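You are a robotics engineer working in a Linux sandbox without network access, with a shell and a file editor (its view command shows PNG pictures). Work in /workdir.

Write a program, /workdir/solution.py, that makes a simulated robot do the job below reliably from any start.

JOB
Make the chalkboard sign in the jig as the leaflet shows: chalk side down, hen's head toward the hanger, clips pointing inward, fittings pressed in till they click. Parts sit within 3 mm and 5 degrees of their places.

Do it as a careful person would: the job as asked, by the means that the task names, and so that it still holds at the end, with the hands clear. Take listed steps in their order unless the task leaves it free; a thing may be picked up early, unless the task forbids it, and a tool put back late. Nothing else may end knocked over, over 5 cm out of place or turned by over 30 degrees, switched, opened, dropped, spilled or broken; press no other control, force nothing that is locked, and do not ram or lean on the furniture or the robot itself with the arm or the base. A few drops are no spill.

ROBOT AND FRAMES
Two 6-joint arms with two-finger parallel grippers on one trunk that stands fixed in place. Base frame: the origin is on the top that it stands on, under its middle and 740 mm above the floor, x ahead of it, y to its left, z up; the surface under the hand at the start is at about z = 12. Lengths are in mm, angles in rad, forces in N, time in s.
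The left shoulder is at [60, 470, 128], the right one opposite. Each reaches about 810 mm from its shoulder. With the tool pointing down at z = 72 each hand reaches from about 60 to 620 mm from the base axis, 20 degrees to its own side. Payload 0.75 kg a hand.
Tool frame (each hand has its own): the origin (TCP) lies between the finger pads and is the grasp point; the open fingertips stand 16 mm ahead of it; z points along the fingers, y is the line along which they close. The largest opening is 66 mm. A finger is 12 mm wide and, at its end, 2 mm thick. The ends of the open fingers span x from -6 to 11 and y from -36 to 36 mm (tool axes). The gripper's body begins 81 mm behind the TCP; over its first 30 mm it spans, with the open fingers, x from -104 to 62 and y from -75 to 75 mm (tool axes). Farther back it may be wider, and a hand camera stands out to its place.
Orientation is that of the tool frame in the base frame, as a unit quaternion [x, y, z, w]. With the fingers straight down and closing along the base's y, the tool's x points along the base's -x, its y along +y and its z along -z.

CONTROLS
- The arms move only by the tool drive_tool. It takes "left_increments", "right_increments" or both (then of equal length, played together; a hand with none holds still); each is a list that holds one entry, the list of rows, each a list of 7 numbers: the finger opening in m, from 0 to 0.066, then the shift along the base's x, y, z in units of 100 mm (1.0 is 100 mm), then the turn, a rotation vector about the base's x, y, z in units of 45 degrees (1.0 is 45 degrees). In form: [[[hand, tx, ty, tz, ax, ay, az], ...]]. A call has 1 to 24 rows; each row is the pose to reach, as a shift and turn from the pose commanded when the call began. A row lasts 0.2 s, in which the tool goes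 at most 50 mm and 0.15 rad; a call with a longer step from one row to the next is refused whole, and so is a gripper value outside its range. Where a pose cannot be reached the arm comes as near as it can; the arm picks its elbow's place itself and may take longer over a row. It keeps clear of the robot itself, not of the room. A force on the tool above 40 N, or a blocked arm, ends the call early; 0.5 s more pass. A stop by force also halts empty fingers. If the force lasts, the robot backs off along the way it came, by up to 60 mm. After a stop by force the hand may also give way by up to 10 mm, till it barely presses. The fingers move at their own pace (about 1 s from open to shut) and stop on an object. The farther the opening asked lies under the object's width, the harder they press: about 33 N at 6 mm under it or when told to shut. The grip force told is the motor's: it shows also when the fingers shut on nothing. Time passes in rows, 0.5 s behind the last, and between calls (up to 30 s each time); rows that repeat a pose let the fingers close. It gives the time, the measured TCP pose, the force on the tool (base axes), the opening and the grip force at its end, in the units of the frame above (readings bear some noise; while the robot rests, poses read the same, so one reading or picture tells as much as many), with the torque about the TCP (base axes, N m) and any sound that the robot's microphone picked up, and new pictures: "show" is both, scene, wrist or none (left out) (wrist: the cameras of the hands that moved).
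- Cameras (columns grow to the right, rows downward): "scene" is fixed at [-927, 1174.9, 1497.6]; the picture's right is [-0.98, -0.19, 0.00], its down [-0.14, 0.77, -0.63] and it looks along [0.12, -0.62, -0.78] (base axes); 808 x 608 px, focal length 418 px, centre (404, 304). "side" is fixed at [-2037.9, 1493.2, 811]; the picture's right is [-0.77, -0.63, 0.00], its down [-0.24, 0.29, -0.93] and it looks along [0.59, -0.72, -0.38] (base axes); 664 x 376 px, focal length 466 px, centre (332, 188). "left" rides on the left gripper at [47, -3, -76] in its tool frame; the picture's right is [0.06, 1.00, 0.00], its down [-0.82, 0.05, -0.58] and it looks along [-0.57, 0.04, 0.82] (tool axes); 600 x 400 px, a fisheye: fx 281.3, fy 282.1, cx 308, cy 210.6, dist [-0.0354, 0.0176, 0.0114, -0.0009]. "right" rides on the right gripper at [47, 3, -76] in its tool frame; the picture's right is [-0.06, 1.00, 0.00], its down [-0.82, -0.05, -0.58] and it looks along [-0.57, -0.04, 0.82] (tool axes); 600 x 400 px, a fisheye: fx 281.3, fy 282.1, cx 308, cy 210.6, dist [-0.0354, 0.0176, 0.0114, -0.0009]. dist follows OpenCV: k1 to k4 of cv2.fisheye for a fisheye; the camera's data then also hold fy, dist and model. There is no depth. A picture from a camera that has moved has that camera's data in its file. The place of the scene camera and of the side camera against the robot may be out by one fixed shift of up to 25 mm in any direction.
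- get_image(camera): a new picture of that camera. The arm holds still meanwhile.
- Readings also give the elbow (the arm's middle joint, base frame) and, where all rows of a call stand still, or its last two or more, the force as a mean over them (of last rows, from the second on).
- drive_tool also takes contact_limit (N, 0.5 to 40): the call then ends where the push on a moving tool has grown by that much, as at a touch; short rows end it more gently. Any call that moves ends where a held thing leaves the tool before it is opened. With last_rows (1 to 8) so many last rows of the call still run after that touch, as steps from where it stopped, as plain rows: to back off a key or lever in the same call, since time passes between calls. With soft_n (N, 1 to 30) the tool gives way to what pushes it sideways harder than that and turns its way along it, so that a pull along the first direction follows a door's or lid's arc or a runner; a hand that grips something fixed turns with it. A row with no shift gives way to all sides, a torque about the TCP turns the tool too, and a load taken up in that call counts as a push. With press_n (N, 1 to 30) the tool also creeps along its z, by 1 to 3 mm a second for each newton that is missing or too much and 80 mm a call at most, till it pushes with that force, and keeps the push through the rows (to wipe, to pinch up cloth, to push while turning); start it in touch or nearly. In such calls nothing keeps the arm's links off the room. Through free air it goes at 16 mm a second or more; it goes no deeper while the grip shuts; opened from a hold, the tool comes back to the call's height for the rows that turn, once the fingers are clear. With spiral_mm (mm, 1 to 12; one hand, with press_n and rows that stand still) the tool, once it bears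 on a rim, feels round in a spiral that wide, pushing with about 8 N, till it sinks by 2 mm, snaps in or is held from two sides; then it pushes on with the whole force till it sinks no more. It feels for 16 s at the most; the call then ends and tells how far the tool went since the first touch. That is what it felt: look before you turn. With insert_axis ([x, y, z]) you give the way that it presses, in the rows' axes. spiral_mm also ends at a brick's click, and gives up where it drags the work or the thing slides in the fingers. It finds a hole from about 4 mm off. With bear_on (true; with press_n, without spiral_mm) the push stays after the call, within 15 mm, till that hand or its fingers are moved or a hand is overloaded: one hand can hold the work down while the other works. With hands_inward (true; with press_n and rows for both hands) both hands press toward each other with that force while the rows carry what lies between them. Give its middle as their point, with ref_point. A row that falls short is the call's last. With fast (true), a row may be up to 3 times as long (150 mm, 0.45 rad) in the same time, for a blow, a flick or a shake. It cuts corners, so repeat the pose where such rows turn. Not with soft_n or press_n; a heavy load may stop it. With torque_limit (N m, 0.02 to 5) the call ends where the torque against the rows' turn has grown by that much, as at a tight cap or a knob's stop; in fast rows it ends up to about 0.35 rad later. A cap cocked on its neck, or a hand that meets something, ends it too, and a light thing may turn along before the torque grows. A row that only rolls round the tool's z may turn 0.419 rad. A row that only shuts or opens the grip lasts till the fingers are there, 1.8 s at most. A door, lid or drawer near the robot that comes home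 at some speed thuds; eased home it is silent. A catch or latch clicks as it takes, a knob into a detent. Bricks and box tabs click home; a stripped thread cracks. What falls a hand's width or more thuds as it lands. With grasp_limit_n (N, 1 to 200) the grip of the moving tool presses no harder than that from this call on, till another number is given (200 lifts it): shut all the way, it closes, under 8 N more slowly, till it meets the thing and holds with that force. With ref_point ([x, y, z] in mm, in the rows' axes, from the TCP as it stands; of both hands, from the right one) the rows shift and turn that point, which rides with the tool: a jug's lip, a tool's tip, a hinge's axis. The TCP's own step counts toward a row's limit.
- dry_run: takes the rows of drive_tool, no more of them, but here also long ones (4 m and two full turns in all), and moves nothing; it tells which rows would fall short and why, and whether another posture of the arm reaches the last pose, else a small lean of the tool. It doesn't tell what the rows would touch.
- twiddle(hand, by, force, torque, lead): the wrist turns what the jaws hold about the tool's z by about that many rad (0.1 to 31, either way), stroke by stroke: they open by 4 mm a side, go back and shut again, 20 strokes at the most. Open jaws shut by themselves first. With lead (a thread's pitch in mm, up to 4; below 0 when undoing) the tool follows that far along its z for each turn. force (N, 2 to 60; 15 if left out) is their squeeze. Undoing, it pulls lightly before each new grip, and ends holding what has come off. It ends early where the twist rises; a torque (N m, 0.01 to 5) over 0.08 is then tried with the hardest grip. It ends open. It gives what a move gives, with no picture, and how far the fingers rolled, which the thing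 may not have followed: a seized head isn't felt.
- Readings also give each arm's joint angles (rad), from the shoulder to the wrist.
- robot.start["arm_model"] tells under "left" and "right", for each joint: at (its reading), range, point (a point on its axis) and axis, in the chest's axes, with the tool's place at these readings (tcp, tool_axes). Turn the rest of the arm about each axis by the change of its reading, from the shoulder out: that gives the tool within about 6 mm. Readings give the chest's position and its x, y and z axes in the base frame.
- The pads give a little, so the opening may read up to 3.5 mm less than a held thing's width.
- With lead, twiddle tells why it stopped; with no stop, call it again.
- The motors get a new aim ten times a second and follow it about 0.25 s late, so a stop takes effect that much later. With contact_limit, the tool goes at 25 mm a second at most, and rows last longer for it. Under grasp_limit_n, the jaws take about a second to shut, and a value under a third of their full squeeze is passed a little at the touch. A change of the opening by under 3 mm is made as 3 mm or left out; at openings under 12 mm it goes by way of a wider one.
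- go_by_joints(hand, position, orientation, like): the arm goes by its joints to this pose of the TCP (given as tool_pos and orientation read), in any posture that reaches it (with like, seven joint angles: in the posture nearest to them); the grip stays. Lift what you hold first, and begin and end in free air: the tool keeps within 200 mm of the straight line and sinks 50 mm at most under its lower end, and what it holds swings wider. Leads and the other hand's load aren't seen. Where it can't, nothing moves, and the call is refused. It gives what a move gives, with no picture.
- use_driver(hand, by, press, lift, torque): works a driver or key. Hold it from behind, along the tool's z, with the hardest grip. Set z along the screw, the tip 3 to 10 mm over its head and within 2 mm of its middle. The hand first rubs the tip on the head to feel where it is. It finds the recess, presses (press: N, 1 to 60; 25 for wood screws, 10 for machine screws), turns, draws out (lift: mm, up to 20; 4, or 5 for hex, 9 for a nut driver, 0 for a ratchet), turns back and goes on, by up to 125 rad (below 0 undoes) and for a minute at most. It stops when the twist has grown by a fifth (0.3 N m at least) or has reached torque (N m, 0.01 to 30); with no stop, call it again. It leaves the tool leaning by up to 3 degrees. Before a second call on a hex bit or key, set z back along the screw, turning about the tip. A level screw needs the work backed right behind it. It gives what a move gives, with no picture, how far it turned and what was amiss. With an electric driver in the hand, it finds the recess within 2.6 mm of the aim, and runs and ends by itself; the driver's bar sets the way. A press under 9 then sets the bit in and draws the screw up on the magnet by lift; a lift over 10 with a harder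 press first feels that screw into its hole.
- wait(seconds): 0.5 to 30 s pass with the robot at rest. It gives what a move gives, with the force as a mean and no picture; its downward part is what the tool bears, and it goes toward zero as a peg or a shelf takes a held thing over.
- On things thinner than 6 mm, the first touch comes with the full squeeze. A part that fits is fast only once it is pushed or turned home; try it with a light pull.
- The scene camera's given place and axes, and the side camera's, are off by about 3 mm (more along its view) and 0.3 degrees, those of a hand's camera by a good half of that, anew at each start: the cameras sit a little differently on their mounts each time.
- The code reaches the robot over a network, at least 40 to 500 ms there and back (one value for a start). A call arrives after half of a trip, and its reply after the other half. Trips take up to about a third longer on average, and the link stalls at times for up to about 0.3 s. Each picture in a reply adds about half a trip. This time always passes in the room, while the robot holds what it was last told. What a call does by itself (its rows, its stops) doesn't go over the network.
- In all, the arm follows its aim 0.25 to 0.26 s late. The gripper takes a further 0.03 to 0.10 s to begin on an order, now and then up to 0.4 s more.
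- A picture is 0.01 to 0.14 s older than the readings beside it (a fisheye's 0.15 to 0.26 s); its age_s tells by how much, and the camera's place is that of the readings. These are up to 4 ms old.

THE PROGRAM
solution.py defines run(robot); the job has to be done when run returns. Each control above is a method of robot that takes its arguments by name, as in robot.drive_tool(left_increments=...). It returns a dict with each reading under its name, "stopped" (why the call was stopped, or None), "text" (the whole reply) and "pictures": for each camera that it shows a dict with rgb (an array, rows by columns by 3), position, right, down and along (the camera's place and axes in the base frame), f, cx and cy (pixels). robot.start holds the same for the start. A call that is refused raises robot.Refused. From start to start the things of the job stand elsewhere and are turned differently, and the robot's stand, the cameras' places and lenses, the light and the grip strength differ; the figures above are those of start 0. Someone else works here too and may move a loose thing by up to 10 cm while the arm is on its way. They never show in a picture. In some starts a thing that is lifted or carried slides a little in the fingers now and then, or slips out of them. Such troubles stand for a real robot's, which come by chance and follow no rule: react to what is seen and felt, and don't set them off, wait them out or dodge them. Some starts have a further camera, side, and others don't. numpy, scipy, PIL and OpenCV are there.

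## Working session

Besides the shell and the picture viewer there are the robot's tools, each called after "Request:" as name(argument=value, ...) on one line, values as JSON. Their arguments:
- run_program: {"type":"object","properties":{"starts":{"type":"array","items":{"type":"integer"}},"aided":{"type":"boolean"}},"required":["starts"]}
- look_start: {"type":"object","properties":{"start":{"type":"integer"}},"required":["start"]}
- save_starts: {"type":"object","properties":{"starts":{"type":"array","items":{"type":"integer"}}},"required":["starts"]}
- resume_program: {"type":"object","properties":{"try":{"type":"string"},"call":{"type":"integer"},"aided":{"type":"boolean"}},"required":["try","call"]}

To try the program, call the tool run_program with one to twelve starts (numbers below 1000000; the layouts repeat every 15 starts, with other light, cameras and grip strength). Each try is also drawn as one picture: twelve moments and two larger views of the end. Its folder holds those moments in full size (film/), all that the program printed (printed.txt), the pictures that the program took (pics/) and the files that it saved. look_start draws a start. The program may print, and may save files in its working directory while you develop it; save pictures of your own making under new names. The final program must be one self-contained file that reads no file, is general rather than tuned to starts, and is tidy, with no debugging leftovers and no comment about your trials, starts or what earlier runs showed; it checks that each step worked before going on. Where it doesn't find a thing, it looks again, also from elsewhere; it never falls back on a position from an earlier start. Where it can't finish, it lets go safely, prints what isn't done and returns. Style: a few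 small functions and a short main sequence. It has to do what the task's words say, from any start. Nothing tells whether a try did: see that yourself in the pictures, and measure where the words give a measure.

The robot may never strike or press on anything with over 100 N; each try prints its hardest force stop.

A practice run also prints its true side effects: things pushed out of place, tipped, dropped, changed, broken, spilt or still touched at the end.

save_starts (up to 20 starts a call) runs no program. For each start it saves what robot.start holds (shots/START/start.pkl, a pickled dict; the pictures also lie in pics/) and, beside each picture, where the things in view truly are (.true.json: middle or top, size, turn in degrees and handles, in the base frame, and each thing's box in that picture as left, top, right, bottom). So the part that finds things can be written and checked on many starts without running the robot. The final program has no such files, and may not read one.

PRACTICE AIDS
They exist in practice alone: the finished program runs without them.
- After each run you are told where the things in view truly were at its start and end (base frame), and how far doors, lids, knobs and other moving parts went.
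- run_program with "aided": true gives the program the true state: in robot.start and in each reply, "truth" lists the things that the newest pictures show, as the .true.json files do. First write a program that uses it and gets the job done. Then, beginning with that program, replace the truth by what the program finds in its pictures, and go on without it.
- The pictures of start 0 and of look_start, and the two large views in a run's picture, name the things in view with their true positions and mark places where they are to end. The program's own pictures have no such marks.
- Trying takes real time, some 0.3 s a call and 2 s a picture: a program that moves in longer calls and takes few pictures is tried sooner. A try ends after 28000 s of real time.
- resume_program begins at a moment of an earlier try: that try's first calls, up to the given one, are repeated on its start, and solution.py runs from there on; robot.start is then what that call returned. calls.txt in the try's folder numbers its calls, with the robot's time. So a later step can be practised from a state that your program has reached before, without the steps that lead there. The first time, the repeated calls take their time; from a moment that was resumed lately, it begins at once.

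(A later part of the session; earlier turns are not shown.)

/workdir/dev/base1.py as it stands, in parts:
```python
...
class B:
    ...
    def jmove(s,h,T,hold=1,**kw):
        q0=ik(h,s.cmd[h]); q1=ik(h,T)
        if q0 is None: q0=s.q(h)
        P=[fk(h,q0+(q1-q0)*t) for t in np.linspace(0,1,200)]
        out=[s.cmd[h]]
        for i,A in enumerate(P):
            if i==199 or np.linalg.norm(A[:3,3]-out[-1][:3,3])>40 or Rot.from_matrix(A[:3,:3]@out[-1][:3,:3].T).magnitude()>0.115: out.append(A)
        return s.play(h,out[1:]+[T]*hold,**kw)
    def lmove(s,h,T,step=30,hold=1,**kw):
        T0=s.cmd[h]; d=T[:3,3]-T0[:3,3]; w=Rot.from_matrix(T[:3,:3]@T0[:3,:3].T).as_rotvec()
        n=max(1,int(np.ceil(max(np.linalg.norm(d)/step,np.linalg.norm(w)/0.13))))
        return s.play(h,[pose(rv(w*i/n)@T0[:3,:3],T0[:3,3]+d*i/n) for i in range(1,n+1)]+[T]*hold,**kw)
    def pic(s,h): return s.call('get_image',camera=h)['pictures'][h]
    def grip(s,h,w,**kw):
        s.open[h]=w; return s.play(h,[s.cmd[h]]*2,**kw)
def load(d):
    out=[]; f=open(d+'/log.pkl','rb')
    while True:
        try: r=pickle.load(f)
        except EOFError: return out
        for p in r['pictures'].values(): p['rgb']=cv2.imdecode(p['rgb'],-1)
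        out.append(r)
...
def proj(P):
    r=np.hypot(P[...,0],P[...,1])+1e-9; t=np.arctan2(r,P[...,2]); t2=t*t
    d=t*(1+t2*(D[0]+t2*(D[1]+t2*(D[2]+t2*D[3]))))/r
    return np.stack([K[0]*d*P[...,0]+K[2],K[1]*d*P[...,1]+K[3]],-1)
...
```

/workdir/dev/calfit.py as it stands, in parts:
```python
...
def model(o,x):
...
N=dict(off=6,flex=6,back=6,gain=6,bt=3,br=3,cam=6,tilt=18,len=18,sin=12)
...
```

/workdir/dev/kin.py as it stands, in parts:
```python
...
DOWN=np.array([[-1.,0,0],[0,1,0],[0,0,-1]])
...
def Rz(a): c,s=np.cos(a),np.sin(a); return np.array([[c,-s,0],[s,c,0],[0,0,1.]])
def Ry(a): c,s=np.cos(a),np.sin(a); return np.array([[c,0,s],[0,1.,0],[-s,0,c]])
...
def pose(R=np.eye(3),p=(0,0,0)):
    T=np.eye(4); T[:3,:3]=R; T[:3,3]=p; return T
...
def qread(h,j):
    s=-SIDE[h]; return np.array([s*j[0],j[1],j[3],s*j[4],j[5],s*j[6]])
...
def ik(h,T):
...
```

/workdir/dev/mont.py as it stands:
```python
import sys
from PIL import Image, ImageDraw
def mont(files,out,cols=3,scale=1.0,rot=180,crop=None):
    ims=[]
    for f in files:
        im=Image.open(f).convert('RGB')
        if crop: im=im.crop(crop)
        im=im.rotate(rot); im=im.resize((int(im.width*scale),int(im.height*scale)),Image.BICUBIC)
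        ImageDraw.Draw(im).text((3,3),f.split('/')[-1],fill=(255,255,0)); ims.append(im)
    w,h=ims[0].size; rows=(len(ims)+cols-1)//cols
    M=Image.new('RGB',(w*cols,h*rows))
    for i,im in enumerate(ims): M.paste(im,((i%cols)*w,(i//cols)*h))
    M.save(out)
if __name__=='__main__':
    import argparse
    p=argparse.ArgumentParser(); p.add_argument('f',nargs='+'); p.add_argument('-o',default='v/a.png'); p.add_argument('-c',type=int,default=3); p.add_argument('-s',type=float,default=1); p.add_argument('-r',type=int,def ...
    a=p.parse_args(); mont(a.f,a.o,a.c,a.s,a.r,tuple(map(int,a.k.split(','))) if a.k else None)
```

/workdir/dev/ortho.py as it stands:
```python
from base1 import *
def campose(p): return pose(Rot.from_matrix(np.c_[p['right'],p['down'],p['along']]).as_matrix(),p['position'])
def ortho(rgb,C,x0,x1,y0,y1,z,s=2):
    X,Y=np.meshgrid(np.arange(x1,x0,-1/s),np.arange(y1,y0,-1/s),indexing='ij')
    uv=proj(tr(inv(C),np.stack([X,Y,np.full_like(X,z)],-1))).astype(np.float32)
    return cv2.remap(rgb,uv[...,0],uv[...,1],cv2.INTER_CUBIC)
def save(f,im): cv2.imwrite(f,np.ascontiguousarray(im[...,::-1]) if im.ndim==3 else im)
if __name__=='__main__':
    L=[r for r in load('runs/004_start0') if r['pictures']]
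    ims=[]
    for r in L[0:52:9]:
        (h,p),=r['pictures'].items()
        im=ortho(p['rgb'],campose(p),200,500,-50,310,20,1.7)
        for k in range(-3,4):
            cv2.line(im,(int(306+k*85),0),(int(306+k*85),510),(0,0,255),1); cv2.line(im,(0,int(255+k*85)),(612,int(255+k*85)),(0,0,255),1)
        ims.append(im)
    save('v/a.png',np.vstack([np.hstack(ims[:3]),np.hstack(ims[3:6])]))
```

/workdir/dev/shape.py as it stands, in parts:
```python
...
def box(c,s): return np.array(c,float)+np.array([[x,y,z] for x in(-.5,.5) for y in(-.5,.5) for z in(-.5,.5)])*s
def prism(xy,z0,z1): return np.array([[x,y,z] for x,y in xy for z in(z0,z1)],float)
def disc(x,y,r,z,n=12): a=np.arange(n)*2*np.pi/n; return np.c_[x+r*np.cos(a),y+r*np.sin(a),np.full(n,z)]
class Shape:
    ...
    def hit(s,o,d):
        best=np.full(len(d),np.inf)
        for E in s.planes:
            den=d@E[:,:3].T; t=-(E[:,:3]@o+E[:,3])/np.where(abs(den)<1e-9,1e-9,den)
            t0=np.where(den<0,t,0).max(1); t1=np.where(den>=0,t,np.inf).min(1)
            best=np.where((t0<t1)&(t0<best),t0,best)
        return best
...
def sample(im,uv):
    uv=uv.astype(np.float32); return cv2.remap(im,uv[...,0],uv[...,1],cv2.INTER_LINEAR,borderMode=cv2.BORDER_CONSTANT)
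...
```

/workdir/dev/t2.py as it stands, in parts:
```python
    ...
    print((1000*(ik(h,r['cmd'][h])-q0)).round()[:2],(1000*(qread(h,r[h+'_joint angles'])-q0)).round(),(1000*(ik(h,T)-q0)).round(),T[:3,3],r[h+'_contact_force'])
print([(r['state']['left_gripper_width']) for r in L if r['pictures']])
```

View /workdir/v/a.png

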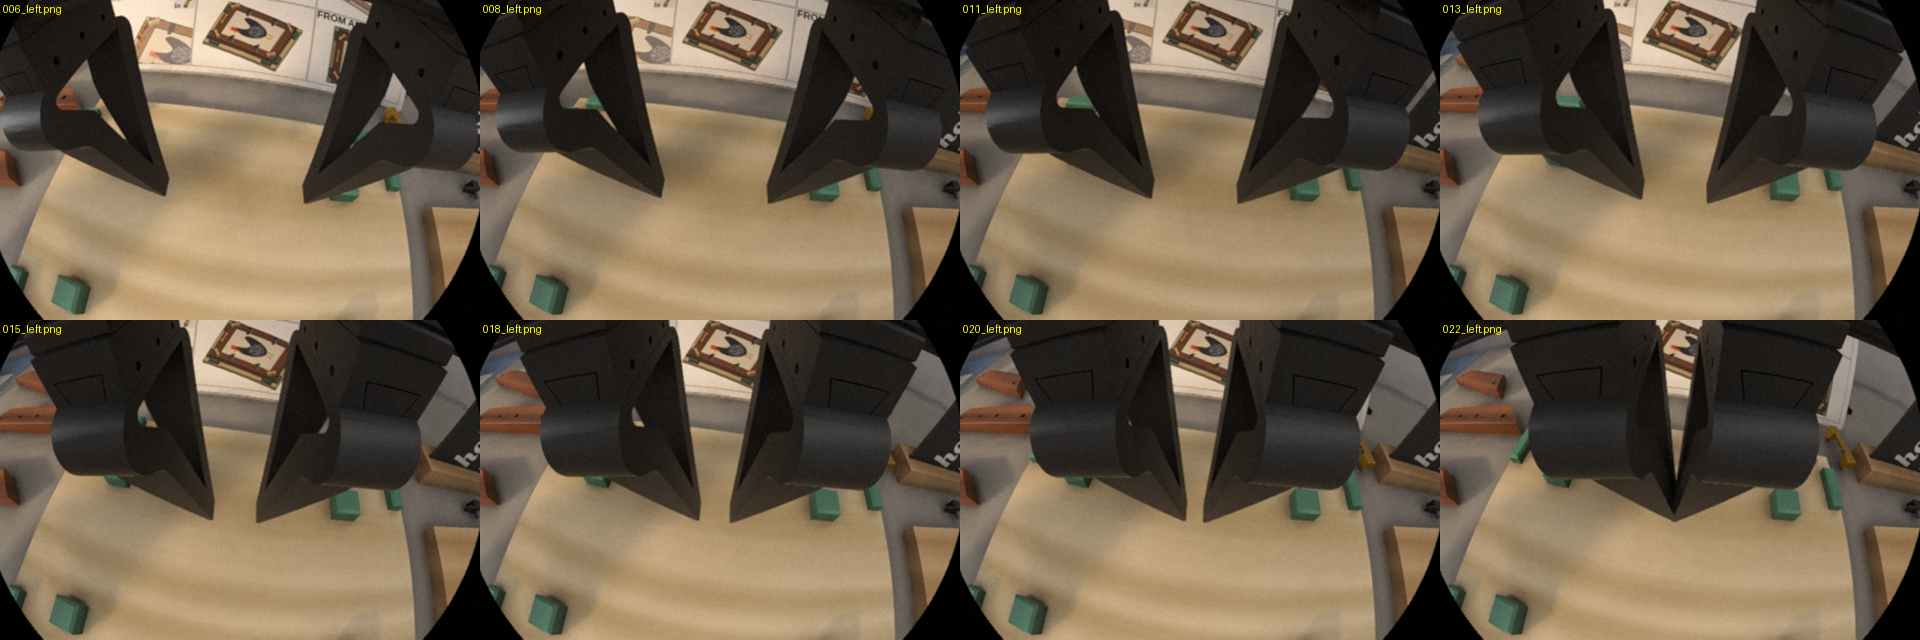

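```bash
cd /workdir; cat > solution.py <<'E'
import sys; sys.path.insert(0,'/workdir/dev')
from base1 import *
def run(robot):
    t0=time.time()
    b=B(robot); rad=np.radians
    def look(h,c,yaw,tilt,d,up=110):
        R=Rz(rad(yaw))@Ry(-rad(tilt))@DOWN
        T=pose(R,np.array(c)-R@[-(d-16)*.4,0,d]); U=T.copy(); U[2,3]=max(up,U[2,3])
        if ik(h,T) is None or ik(h,U) is None: print('skip',c,yaw,tilt); return
        b.jmove(h,U,hold=0); b.lmove(h,T,hold=2); b.pic(h); b.lmove(h,U,hold=0)
    h='right'
    b.lmove(h,pose(DOWN,[220,-176,230]))
    for yaw,tilt in((-30,0),(60,25),(150,20),(200,0),(100,35)): look(h,[170,-176,7],yaw,tilt,34)
    for yaw,tilt in((26,30),(116,30),(70,0),(200,0)): look(h,[102,-245,12],yaw,tilt,38)
    b.lmove(h,pose(b.cmd[h][:3,:3],[180,-220,220]))
    for c,yaw,tilt,d in(([300,-185,16],0,0,200),([300,-185,16],90,0,200),([475,-260,60],60,10,170),([475,-185,60],110,0,170),([475,-185,60],160,0,160),([475,-100,60],-30,0,170)): look(h,c,yaw,tilt,d,220)
    b.jmove(h,pose(DOWN,[300,-400,280]))
    h='left'
    for yaw,tilt in((-90,25),(-40,25),(-170,0)): look(h,[168,118,12],yaw,tilt,38)
    b.lmove(h,pose(b.cmd[h][:3,:3],[300,200,150]))
    for c,yaw,tilt,d in(([345,469,11],-170,0,70),([370,360,11],-150,10,45),([370,360,11],100,15,45),([465,405,11],-165,0,70),([465,405,11],0,0,70),([345,469,11],10,0,100)): look(h,c,yaw,tilt,d,150)
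    b.jmove(h,pose(DOWN,[300,300,180]))
    for c in('scene','side'): b.pic(c)
    # each hand looks at the other
    b.jmove('right',pose(Rz(rad(90))@Ry(-rad(60))@DOWN,[270,-20,230]),hold=2)
    for yaw in(0,-90,-180):
        b.jmove(h,pose(Rz(rad(yaw))@DOWN,[270,200,90]),hold=2); b.pic('right')
    b.jmove(h,pose(Rz(rad(-90))@DOWN,[270,200,90]),hold=2); b.grip(h,4); b.pic('right')
    print('wall',time.time()-t0)
E
```

```text
(no output)
```

Request:
run_program(starts=[0])

```text
start 0: the program ran to its end; ended at 209 s after 109 calls; force stops 0; side effects: none; picture: runs/006_start0/film.png
truly, at the start (base frame, mm): long rail middle [203.0, 437.0, 11.0], turned 91.0 degrees; short rail middle [560.0, 490.0, 11.0], turned -105.0 degrees; long rail middle [345.0, 469.0, 11.0], turned -78.0 degrees; hanger rail middle [465.0, 405.0, 11.0], turned -87.0 degrees; hen chalkboard middle [475.0, -185.0, 78.0], turned -90.0 degrees; bow tie joiner middle [168.0, 118.0, 11.0], turned 172.0 degrees; bow tie joiner middle [201.0, -307.0, 11.0], turned 153.0 degrees; bow tie joiner middle [102.0, -245.0, 11.0], turned 71.0 degrees; bow tie joiner middle [393.0, -370.0, 11.0], turned 75.0 degrees; retaining clip middle [170.0, -176.0, 7.0], turned 88.0 degrees; retaining clip middle [427.0, -246.0, 7.0], turned -25.0 degrees; retaining clip middle [425.0, -169.0, 7.0], turned -53.0 degrees; retaining clip middle [600.0, -115.0, 7.0], turned 79.0 degrees; picture hanger middle [491.0, -48.0, 11.0], turned -172.0 degrees; leaflet middle [634.0, 130.0, 133.0], turned -90.0 degrees; orange pumpkin slat middle [305.0, -413.0, 78.0], turned 0.0 degrees
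truly, at the end (base frame, mm): long rail middle [203.0, 437.0, 11.0], turned 91.0 degrees; short rail middle [560.0, 490.0, 11.0], turned -105.0 degrees; long rail middle [345.0, 469.0, 11.0], turned -78.0 degrees; hanger rail middle [465.0, 405.0, 11.0], turned -87.0 degrees; hen chalkboard middle [475.0, -185.0, 78.0], turned -90.0 degrees; bow tie joiner middle [168.0, 118.0, 11.0], turned 172.0 degrees; leaflet middle [634.0, 130.0, 133.0], turned -90.0 degrees; orange pumpkin slat middle [305.0, -413.0, 78.0], turned 0.0 degrees
skip [475, -185, 60] 160 0
skip [475, -100, 60] -30 0
wall 184.84805417060852
```

```bash
cd /workdir; F=$(ls runs/006_start0/pics/*t.png | grep -v 000_); echo $F | wc -w; python3 dev/mont.py $(echo "$F" | head -9) -k 228,110,388,230 -s 3 -o v/a.png; python3 dev/mont.py $(echo "$F" | tail -n +10 | sed '7,9d') -c 4 -s 0.8 -o v/b.png
```

```text
26
```

View /workdir/v/a.png

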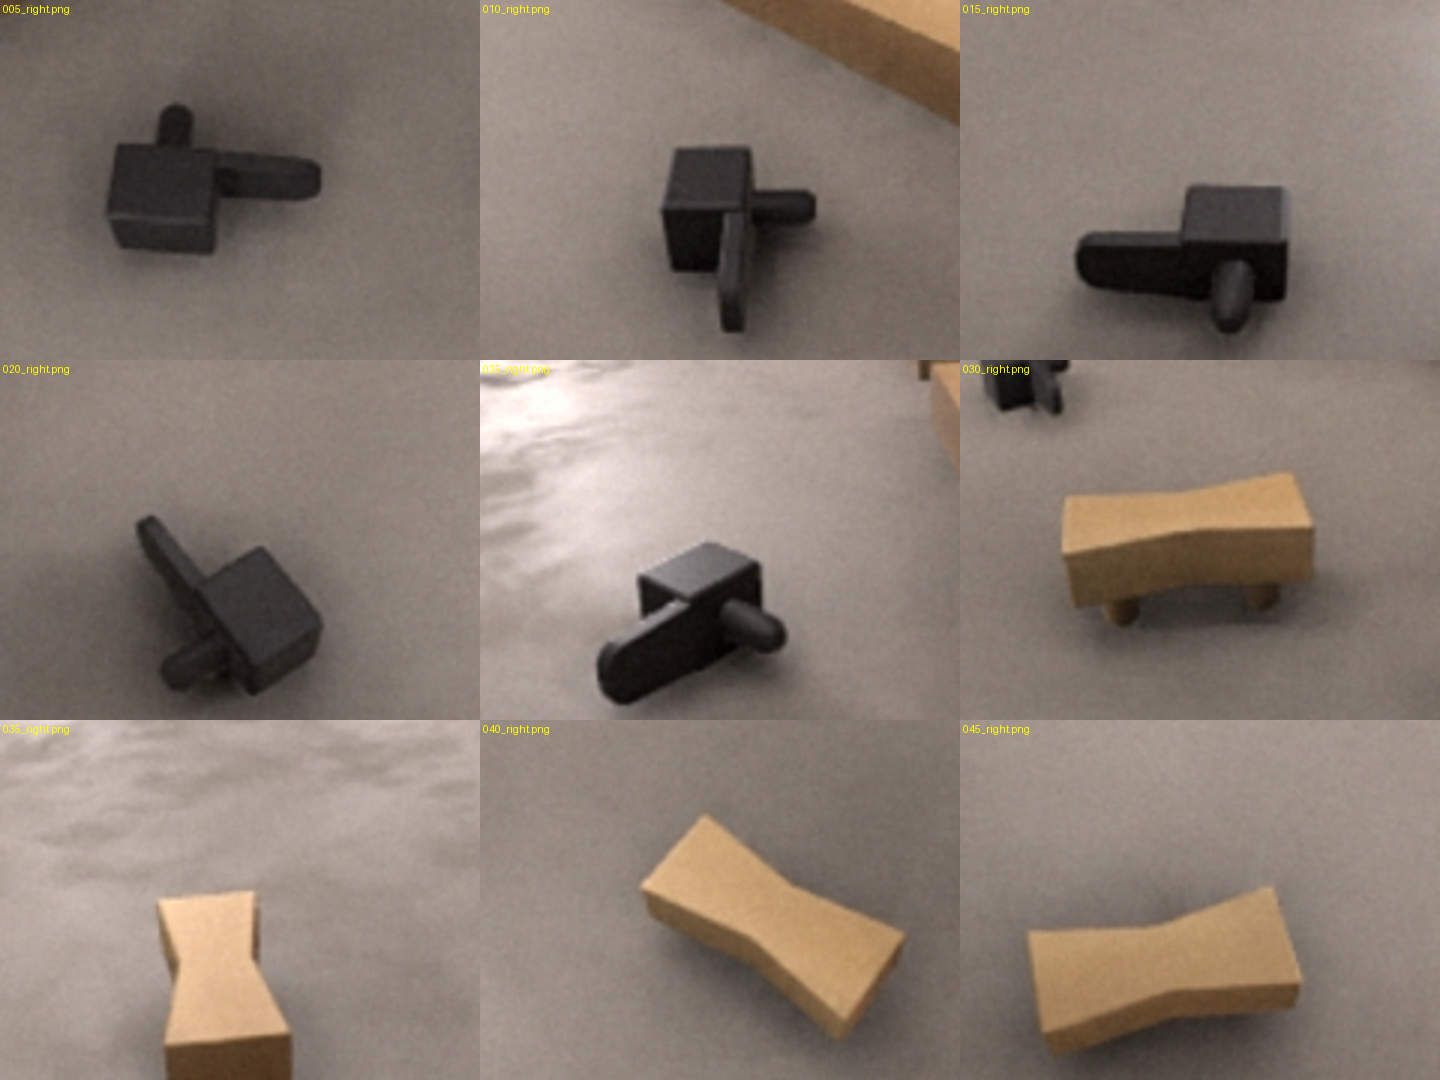

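View /workdir/v/b.png

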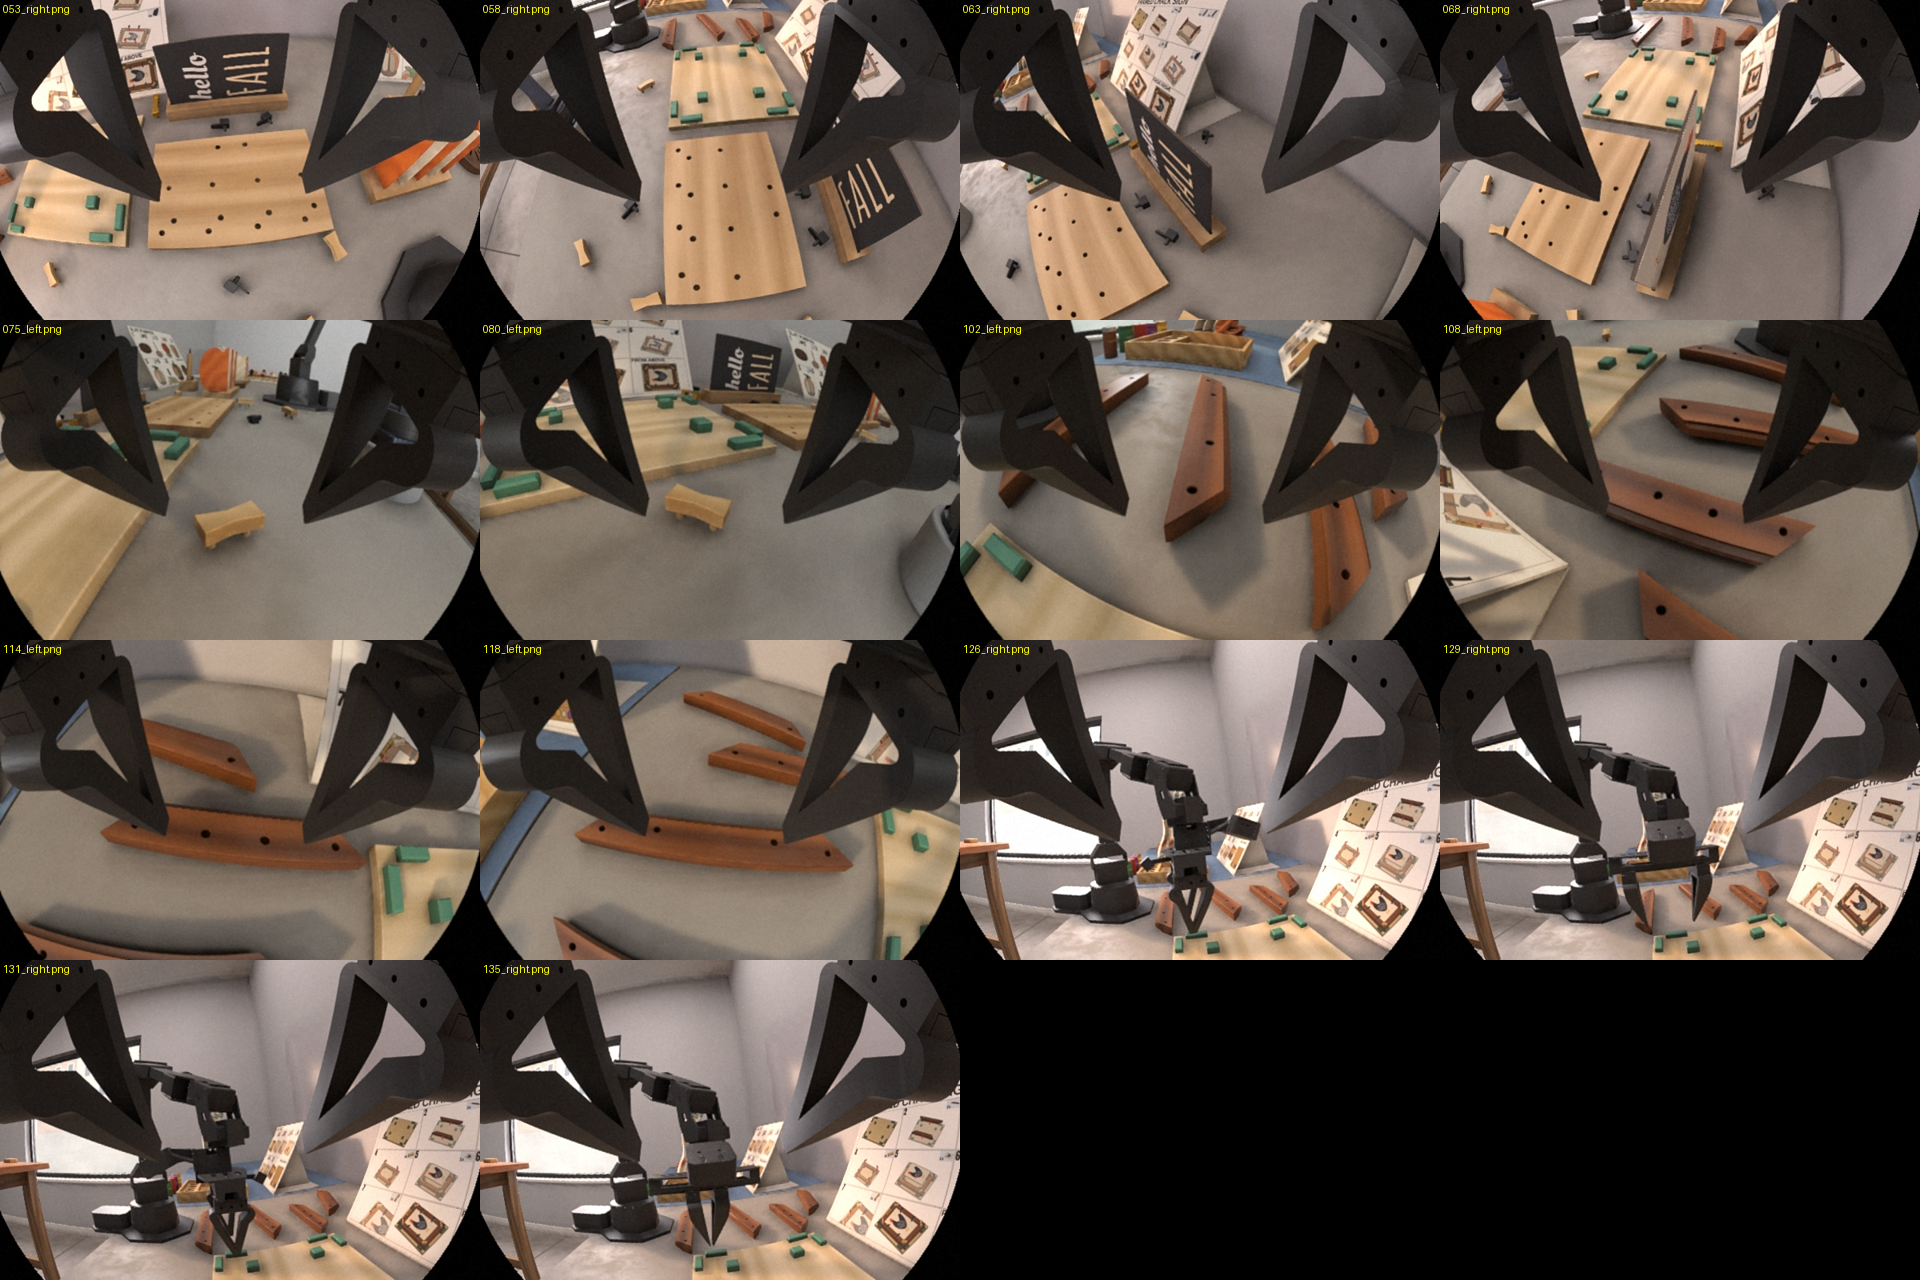

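```bash
cd /workdir; cat > dev/cal0.py <<'E'
from calfit import *
import calfit,os
def solve(O,keys):
    def un(v): i=np.cumsum([0]+[N[k] for k in keys]); return {k:v[a:b] for k,a,b in zip(keys,i,i[1:])}
    def err(v):
        x=un(v); E=[inv(o['C'])@model(o,x) for o in O]; return np.array([np.r_[e[:3,3],Rot.from_matrix(e[:3,:3]).as_rotvec()] for e in E])
    W=[np.linalg.cholesky(inv(o['cov']*.5**2+np.diag([.3**2]*3+[.001**2]*3))).T for o in O]
    return un(least_squares(lambda v:np.r_[np.concatenate([w@e for w,e in zip(W,err(v))]),v*.7],np.zeros(sum(N[k] for k in keys)),loss='soft_l1',f_scale=2,max_nfev=15).x)
X={}
for h in SIDE:
    O=[o for o in obs if o['s']==0 and o['h']==h and o['rms']<.25]
    for o in O: o['q']=ik(h,o['C0']@inv(CAM[h]))
    X[h]=solve(O,['off','bt','br','cam','gain'])
V={}
for k,r in enumerate(r for r in load('runs/006_start0') if set(r['pictures'])&set(SIDE)):
    (h,p),=r['pictures'].items()
    V[k]=dict(rgb=p['rgb'],C=model(dict(h=h,q=ik(h,campose(p)@inv(CAM[h])),g=0,dir=0),X[h]),h=h,
      Tl=model(dict(h='left',q=qread('left',r['state']['left_joint angles']),g=0,dir=0),{k:v for k,v in X['left'].items() if k!='cam'})@inv(CAM['left']))
import json,glob
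for f in sorted(glob.glob('runs/003_start0/pics/*t.json')):
    h=f.split('_')[-1][:-5]; p=json.load(open(f)); q=ik(h,campose(p)@inv(CAM[h]))
    if q is not None and '000_' not in f: V[f.split('/')[-1][:3]]=dict(rgb=cv2.imread(f[:-4]+'png')[...,::-1].copy(),C=model(dict(h=h,q=q,g=0,dir=0),X[h]),h=h)
pickle.dump(V,open('v/views0.pkl','wb'))
def grid(v,T,x0,x1,y0,y1,s,step):
    im=np.ascontiguousarray((255*(ortho(v['rgb'],inv(T)@v['C'],x0,x1,y0,y1,0,s)/255)**.6).astype(np.uint8))
    for y in range(y0//step*step,y1,step): cv2.line(im,(int((y1-y)*s),0),(int((y1-y)*s),5000),(0,160,255),1); cv2.putText(im,str(y),(int((y1-y)*s),12),0,.4,(255,0,0))
    for x in range(x0//step*step,x1,step): cv2.line(im,(0,int((x1-x)*s)),(5000,int((x1-x)*s)),(0,160,255),1); cv2.putText(im,str(x),(0,int((x1-x)*s)),0,.4,(255,0,0))
    return im
XZ=pose(np.array([[0,0,-1],[1,0,0],[0,-1,0]]).T); YZ=pose(np.array([[0,0,-1],[0,1,0],[1,0,0]]).T)
save('v/a.png',np.hstack([grid(V[k],V[k]['Tl']@A,-30,260,-130,130,2.4,20) for k,A in((22,XZ),(23,YZ),(25,YZ))]))
E
python3 dev/cal0.py
```

```text
(no output)
```

View /workdir/v/a.png

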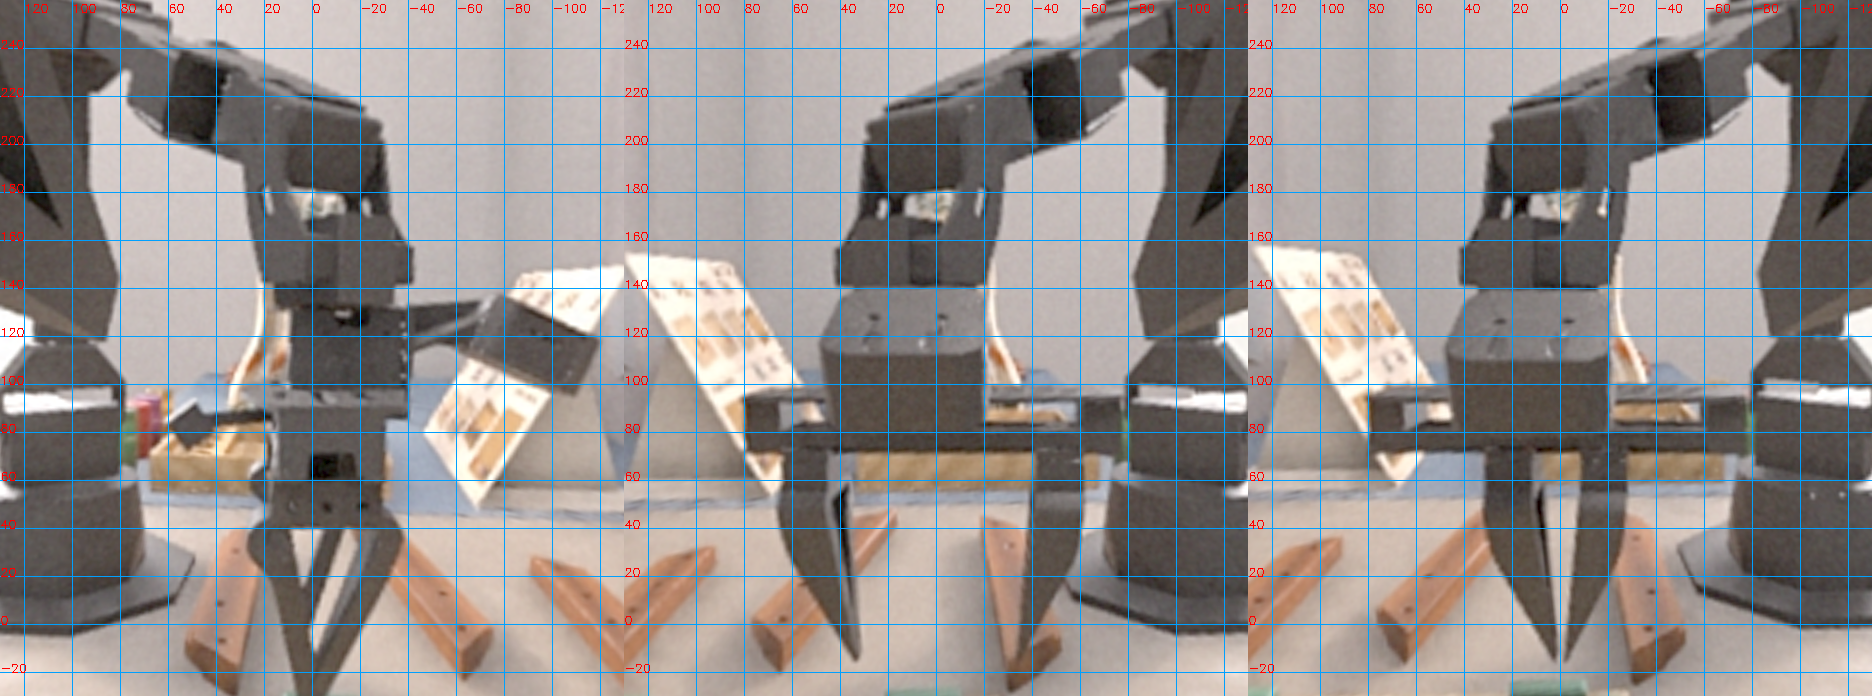

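```bash
cd /workdir; cat > dev/geofit.py <<'E'
from shape import *
from scipy.optimize import least_squares
np.set_printoptions(linewidth=200,suppress=True)
V=pickle.load(open('v/views0.pkl','rb'))
def visible(S,c):
    v=c-S.P; d=np.linalg.norm(v,axis=1); a=(S.n1*v).sum(1)/d; b=(S.n2*v).sum(1)/d
    i=np.flatnonzero(((a>0)!=(b>0))|((a>.2)&(b>.2)&((S.n1*S.n2).sum(1)<.6)))
    m=S.n1[i]+S.n2[i]; m/=np.linalg.norm(m,axis=1,keepdims=True)
    return i[S.hit(c,S.P[i]+.25*m-c)>=1]
def draw(v,S,T,z=5,half=45,i=None):
    A=inv(v['C'])@T; c=proj(tr(A,S.P.mean(0))); i=visible(S,inv(A)[:3,3])
    M=np.array([[z,0,z*(half-c[0])],[0,z,z*(half-c[1])]]); im=cv2.warpAffine(v['rgb'],M,(int(2*half*z),)*2,flags=cv2.INTER_CUBIC); im=(255*(im/255)**.7).astype(np.uint8)
    for u in proj(tr(A,S.P[i]))*z+M[:,2]: cv2.circle(im,(int(u[0]),int(u[1])),1,(0,255,255),-1)
    return im
def geofit(make,g0,sg,T,views,Ls=(7,5,4,3,2,2,1.5,1.5),step=1.5,free=(1,1,0,0,0,1)):
    g=np.array(g0,float); g0=g.copy(); sg=np.array(sg,float); views=[dict(v,C0=v['C']) for v in views]; x=np.zeros(6+3*len(views)); T0=T
    fr=np.array(free,float)
    for it,L in enumerate(Ls):
        S=Shape(make(g),step); ob=[]
        for v in views:
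            A=inv(v['C'])@T; i=visible(S,inv(A)[:3,3]); uv=proj(tr(A,S.P[i])); n=proj(tr(A,S.P[i]+.2*S.t[i]))-uv; n=n[:,::-1]*[1,-1]; n/=np.linalg.norm(n,axis=1,keepdims=True)
            s=np.arange(-L-1,L+1.01,.5); pr=sample(cv2.GaussianBlur(v['rgb'].astype(np.float32),(0,0),.6),uv[:,None]+n[:,None]*s[:,None])
            gr=np.linalg.norm(pr[:,2:]-pr[:,:-2],axis=2); k=(gr*np.exp(-.5*(s[1:-1]/L)**2))[:,1:-1].argmax(1)+1; r=np.arange(len(k)); a,b,c=gr[r,k-1],gr[r,k],gr[r,k+1]
            off=s[k+1]+np.clip(.25*(a-c)/np.minimum(a-2*b+c,-1e-6),-.5,.5); ok=(b>9)&(abs(off)<L)
            ob.append((i[ok],n[ok],(uv+n*off[:,None])[ok]))
        def res(z):
            gg=g0+z[len(x):]*sg*(it>1); W=np.vstack(make(gg)); P=W[S.ia]+(W[S.ib]-W[S.ia])*S.f[:,None]
            Tt=pose(rv(z[3:6]*fr[3:])@T0[:3,:3],T0[:3,3]+z[:3]*fr[:3])
            return np.concatenate([((proj(tr(inv(pose(p=z[6+3*k:9+3*k])@v['C0'])@Tt,P[i]))-m)*n).sum(1) for k,(v,(i,n,m)) in enumerate(zip(views,ob))]+[z[6:len(x)]*.3]*8+[z[len(x):]*.3,z[:6]*1e-3])
        sol=least_squares(res,np.r_[x,(g-g0)/np.maximum(sg,1e-9)],loss='soft_l1',f_scale=.4,max_nfev=10); z=sol.x; x=z[:len(x)]; g=g0+z[len(x):]*sg*(it>1)
        T=pose(rv(z[3:6]*fr[3:])@T0[:3,:3],T0[:3,3]+z[:3]*fr[:3])
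        for k,v in enumerate(views): v['C']=pose(p=z[6+3*k:9+3*k])@v['C0']
    print(g.round(2),T[:3,3].round(1),np.degrees(Rot.from_matrix(T[:3,:3]).as_euler('ZYX')).round(1),np.median(abs(sol.fun)).round(2),x[6:].round(1))
    return g,T,views,Shape(make(g),step)
def pin(x,y,r,L,rt,lt): return np.vstack([disc(x,y,r,0),disc(x,y,r,-L+lt),disc(x,y,rt,-L)])
def clip(g):
    a=np.linspace(0,np.pi,7)
    return [box((0,(g[0]+g[1])/2,g[2]/2),(g[10],g[1]-g[0],g[2])),prism([(-g[3]/2,g[1]),(g[3]/2,g[1])]+[(g[3]/2*np.cos(t),g[4]-g[3]/2+g[3]/2*np.sin(t)) for t in a],g[11],g[5]),pin(0,0,g[6],g[7],g[8],g[9])]
def joiner(g):
    return [s for k in(1,-1) for s in(prism([(0,g[2]/2),(0,-g[2]/2),(k*g[0]/2,g[1]/2),(k*g[0]/2,-g[1]/2)],0,g[3]),pin(k*g[4],0,g[5],g[6],g[7],g[8]))]
def rail(L):
    def make(g):
        return [prism([(-L-g[0],0),(L+g[0],0),(L+g[0]-g[1],g[1]),(-L-g[0]+g[1],g[1])],0,g[2]),prism([(L+g[0]-g[1],g[1]),(-L-g[0]+g[1],g[1]),(L+g[0]-g[3],g[3]),(-L-g[0]+g[3],g[3])],g[5],g[4])]
    return make
if __name__=='__main__':
    rad=np.radians; rows=[]
    g,T,vs,S=geofit(clip,[-7,7,14,10,25,3,3,9,1.5,3,14,0],[1]*12,pose(Rz(rad(149))@Ry(rad(90)),[174.5,-168,7]),[V[k] for k in(0,1,2,3,4,'003','007','011')],free=(1,1,1,1,1,1),Ls=(9,7,5,4,3,2,2,1.5,1.5))
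    rows.append(np.hstack([draw(v,S,T,3.2,56) for v in vs[:5]]))
    g,T,vs,S=geofit(joiner,[38,17,10,12,12,3,9,1.5,3],[1]*9,pose(Rz(rad(116)),[102,-245,9]),[V[k] for k in(5,6,7,8,'016')],free=(1,1,1,0,0,1))
    g,T2,vs2,S2=geofit(joiner,[38,17,10,12,12,3,9,1.5,3],[1]*9,pose(Rz(rad(37)),[168,118,9]),[V[k] for k in(13,14,15)],free=(1,1,1,0,0,1))
    rows.append(np.hstack([draw(v,S,T,3.2,56) for v in vs[:2]]+[draw(v,S2,T2,3.2,56) for v in vs2[:2]]+[draw(V['051'],Shape([box((0,0,0),(1,1,1))]),pose(p=[491,-48,11]),3.2,56)]))
    save('v/a.png',np.vstack(rows))
E
python3 dev/geofit.py
```

```text
[-7.62  7.69 12.14 10.92 24.1   2.45  2.91 10.28  1.83  1.83 13.49 -0.3 ] [ 176.6 -168.9    7.4] [-48.7  89.2 172.8] 0.19 [-0.2 -0.1  0.1  0.1 -0.3  0.1 -0.3  0.4 -0.2 -0.2  0.6  0.1 -0.1 -0.3 -0.1  0.1 -0.4 -0.4  0.2  0.1  0.3  0.4  0.   0.1]Traceback (most recent call last):
  File "/workdir/dev/geofit.py", line 49, in <module>
    g,T,vs,S=geofit(joiner,[38,17,10,12,12,3,9,1.5,3],[1]*9,pose(Rz(rad(116)),[102,-245,9]),[V[k] for k in(5,6,7,8,'016')],free=(1,1,1,0,0,1))
                                                                                             ~^^^
KeyError: '016'
```

View /workdir/v/a.png

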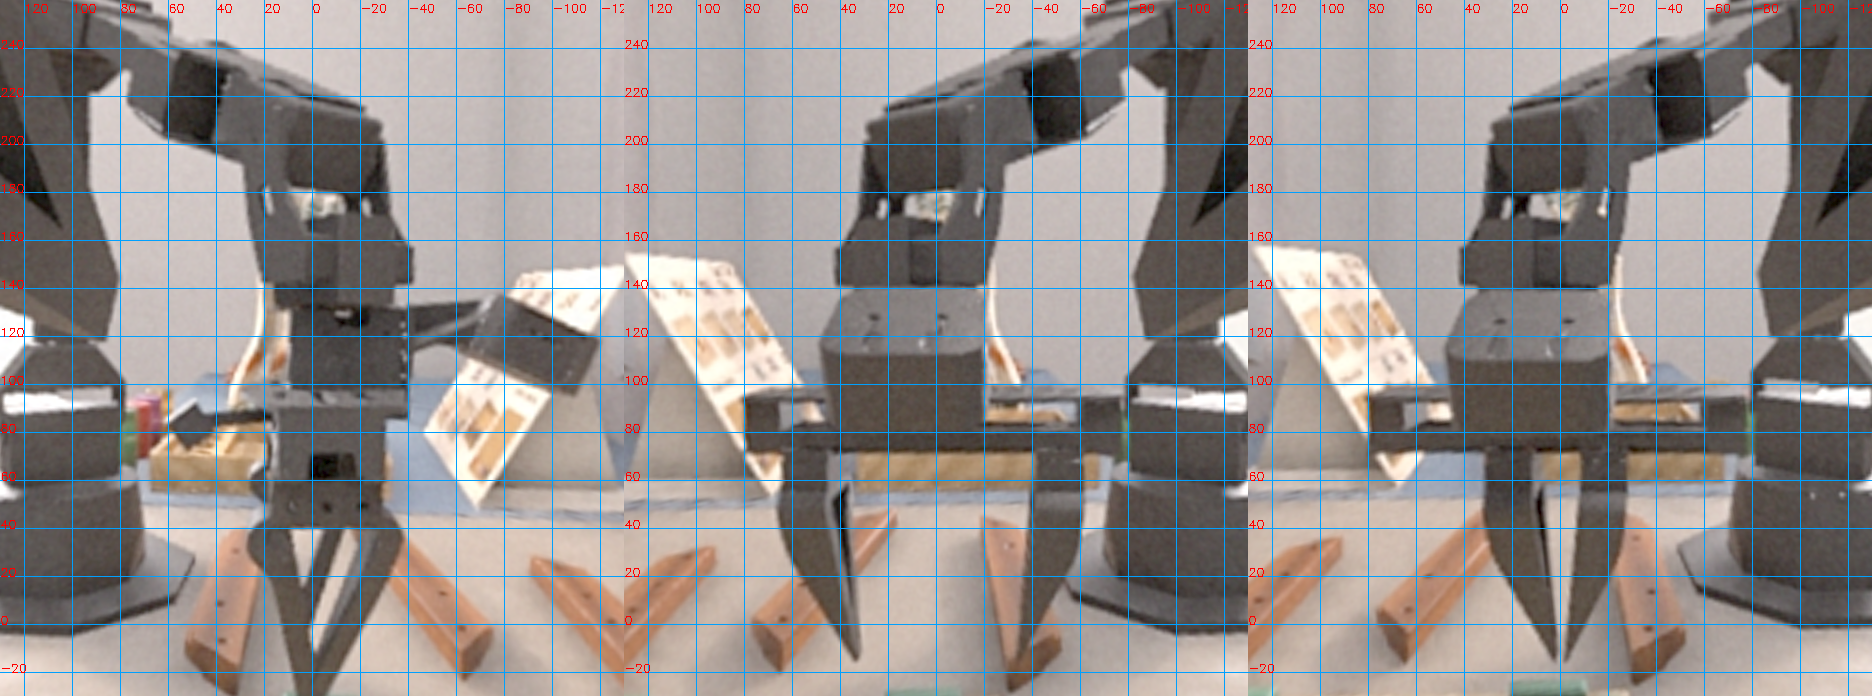

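```bash
cd /workdir; rm v/a.png; sed -i "s/(5,6,7,8,'016')/(5,6,7,8)/; s/draw(V\['051'\].*3.2,56)\]))/draw(vs[3],S,T,3.2,56)]))/" dev/geofit.py; python3 dev/geofit.py; cat > dev/t3.py <<'E'
from geofit import *
rad=np.radians
def grid(v,T,x0,x1,y0,y1,s,step):
    im=np.ascontiguousarray((255*(ortho(v['rgb'],inv(T)@v['C'],x0,x1,y0,y1,0,s)/255)**.7).astype(np.uint8))
    for y in range(y0//step*step,y1,step): cv2.line(im,(int((y1-y)*s),0),(int((y1-y)*s),5000),(0,160,255),1); cv2.putText(im,str(y),(int((y1-y)*s),12),0,.4,(255,0,0))
    for x in range(x0//step*step,x1,step): cv2.line(im,(0,int((x1-x)*s)),(5000,int((x1-x)*s)),(0,160,255),1); cv2.putText(im,str(x),(0,int((x1-x)*s)),0,.4,(255,0,0))
    return im
def holes(v,T,x0,x1,y0,y1,z):
    im=ortho(v['rgb'],inv(T)@v['C'],x0,x1,y0,y1,z,4)[...,0].astype(np.float32)
    bg=cv2.morphologyEx(im,cv2.MORPH_CLOSE,np.ones((45,45))); n,lab,st,cen=cv2.connectedComponentsWithStats((im<bg*.58).astype(np.uint8))
    return np.array(sorted([x1-c[1]/4,y1-c[0]/4,(s[4]/np.pi)**.5/2] for s,c in zip(st[1:],cen[1:]) if 300<s[4]<1100 and max(s[2:4])<45)).round(1).tolist()
if __name__=='__main__':
  for L,c,yaw,ks in((134.5,[345,469,0],-78,(16,17,18,21,'060','064','071')),(104.5,[465,405,0],-87,(19,20,'067','060'))):
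    T=pose(Rz(rad(yaw)),c)@pose(p=[0,-19,0])
    g,T,vs,S=geofit(rail(L),[0,32,22,38,14,0],[1,1,1,1,3,0],T,[V[k] for k in ks],step=3)
    for v in vs: print(holes(v,T,-L,L,2,30,22))
  for k in(9,10,'035'): print(holes(V[k],pose(p=[300,-185,0]),-100,100,-130,130,16))
  YZ=pose(np.array([[0,0,1],[0,1,0],[-1,0,0]]).T,[473,-185,0])
  ims=[grid(V[9],pose(p=[300,-185,16]),-110,110,-150,150,2,20),grid(V[9],YZ,-30,190,-150,150,2,20),grid(V[12],pose(p=[475,-185,22]),-110,110,-150,150,2,20)]
  im2=[grid(V[9],pose(p=[-20,0,0])@YZ,-30,190,-150,150,2,20),grid(V[11],pose(p=[475,-185,22]),-110,110,-150,150,2,20),cv2.resize(cv2.imread('runs/003_start0/pics/051_left.png')[::-1,::-1,::-1][125:213,260:380],(600,440),interpolation=cv2.INTER_CUBIC)]
  save('v/b.png',np.vstack([np.hstack(ims),np.hstack(im2)]))
E
python3 dev/t3.py
```

```text
[-7.62  7.69 12.14 10.92 24.1   2.45  2.91 10.28  1.83  1.83 13.49 -0.3 ] [ 176.6 -168.9    7.4] [-48.7  89.2 172.8] 0.19 [-0.2 -0.1  0.1  0.1 -0.3  0.1 -0.3  0.4 -0.2 -0.2  0.6  0.1 -0.1 -0.3 -0.1  0.1 -0.4 -0.4  0.2  0.1  0.3  0.4  0.   0.1]
[37.62 16.66 10.62 10.67 11.93  2.95 10.11  1.85  1.57] [ 102.5 -242.4   10.1] [116.4   0.    0. ] 0.17 [ 0.6 -0.2 -0.4 -0.3  0.4 -0.6 -0.2 -1.   1.3 -0.1  0.7 -0. ]
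[37.42 16.39 10.85 10.14 11.85  2.86 10.01  1.85  2.04] [168.8 118.6  10.3] [37.  0.  0.] 0.21 [-0.1 -0.4 -0.3 -0.1  0.  -0.2  0.2  0.4  0.6]
[ 1.88 32.33 18.27 36.95 10.02  0.  ] [325.7 464.5   0. ] [-77.9   0.    0. ] 0.24 [ 0.8  1.3 -0.8  2.4  0.9  0.2  0.7 -2.  -1.6 -1.1  0.5 -0.7 -0.9  0.2 -0.2 -0.1 -1.  -1.9 -1.  -0.4 -6.6]
[[-104.0, 14.5, 6.3], [51.2, 22.3, 6.6], [75.7, 4.2, 5.2]]
[[52.5, 23.5, 6.9], [71.0, 16.9, 6.8], [105.6, 15.1, 6.7]]
[[-42.7, 20.8, 5.3], [58.3, 20.9, 6.5], [110.5, 12.6, 6.5]]
[[-104.6, 10.5, 6.0], [-51.6, 18.8, 6.2], [51.1, 18.9, 6.0], [104.1, 10.7, 5.8]]
[[-104.5, 11.5, 6.2], [-51.6, 19.7, 6.6], [51.5, 19.8, 6.6], [104.4, 11.4, 6.1]]
[[-46.8, 18.9, 6.3], [54.3, 19.0, 6.4], [106.2, 10.8, 6.4]]
[[-29.0, 16.6, 5.4], [65.3, 16.7, 5.8], [114.0, 9.1, 6.0]]
[ 1.94 32.62 17.9  37.73  9.77  0.  ] [446.1 402.9   0. ] [-87.4   0.    0. ] 0.2 [ 2.3 -0.2  0.5 -0.4 -0.2 -1.  -0.  -0.4 -0.2 -1.   0.9 -1.7]
[[-75.1, 14.7, 6.9], [-63.3, 3.8, 5.1], [-46.7, 13.3, 5.8], [-21.0, 15.9, 6.8], [20.8, 15.8, 6.6]]
[[-21.0, 11.9, 6.6], [20.3, 11.8, 6.4], [74.1, 10.5, 6.1]]
[[-74.7, 11.7, 6.6], [-20.8, 13.0, 6.6], [20.7, 12.9, 6.5], [74.5, 11.5, 6.3]]
[[-76.6, 8.8, 6.1], [-23.1, 10.1, 5.8]]
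[[-53.3, 41.3, 7.3], [-53.1, -22.2, 7.5], [-53.1, 105.3, 7.8], [-53.0, -86.1, 7.1], [-36.4, -39.1, 7.2], [-36.3, 88.2, 7.4], [-36.3, -103.1, 7.4], [-36.2, 24.4, 7.3], [12.9, -30.7, 6.2], [13.0, 96.9, 6.0], [13.3, 32.8, 6.8], [65.4, -128.2, 5.9], [75.6, -20.3, 6.7], [75.7, 21.8, 7.2], [98.5, -46.9, 6.1]]
[[-53.2, -22.4, 7.6], [-53.2, 104.8, 7.1], [-53.1, 41.1, 7.2], [-53.0, -86.3, 7.7], [-36.2, 87.8, 6.9], [-36.2, -103.0, 7.5], [-36.1, -39.4, 7.5], [-36.1, 24.2, 7.6], [12.9, -94.6, 6.8], [13.0, -31.0, 6.7], [13.0, 32.6, 6.7], [13.0, 96.4, 6.3], [75.4, 21.9, 7.1], [75.6, -20.0, 7.3]]
[[-35.6, -102.4, 7.5], [12.9, 96.7, 7.0], [13.2, 33.1, 6.9], [13.3, -30.5, 7.0], [13.3, -94.0, 6.8], [75.7, -19.6, 7.5], [75.8, 22.2, 7.9]]
```

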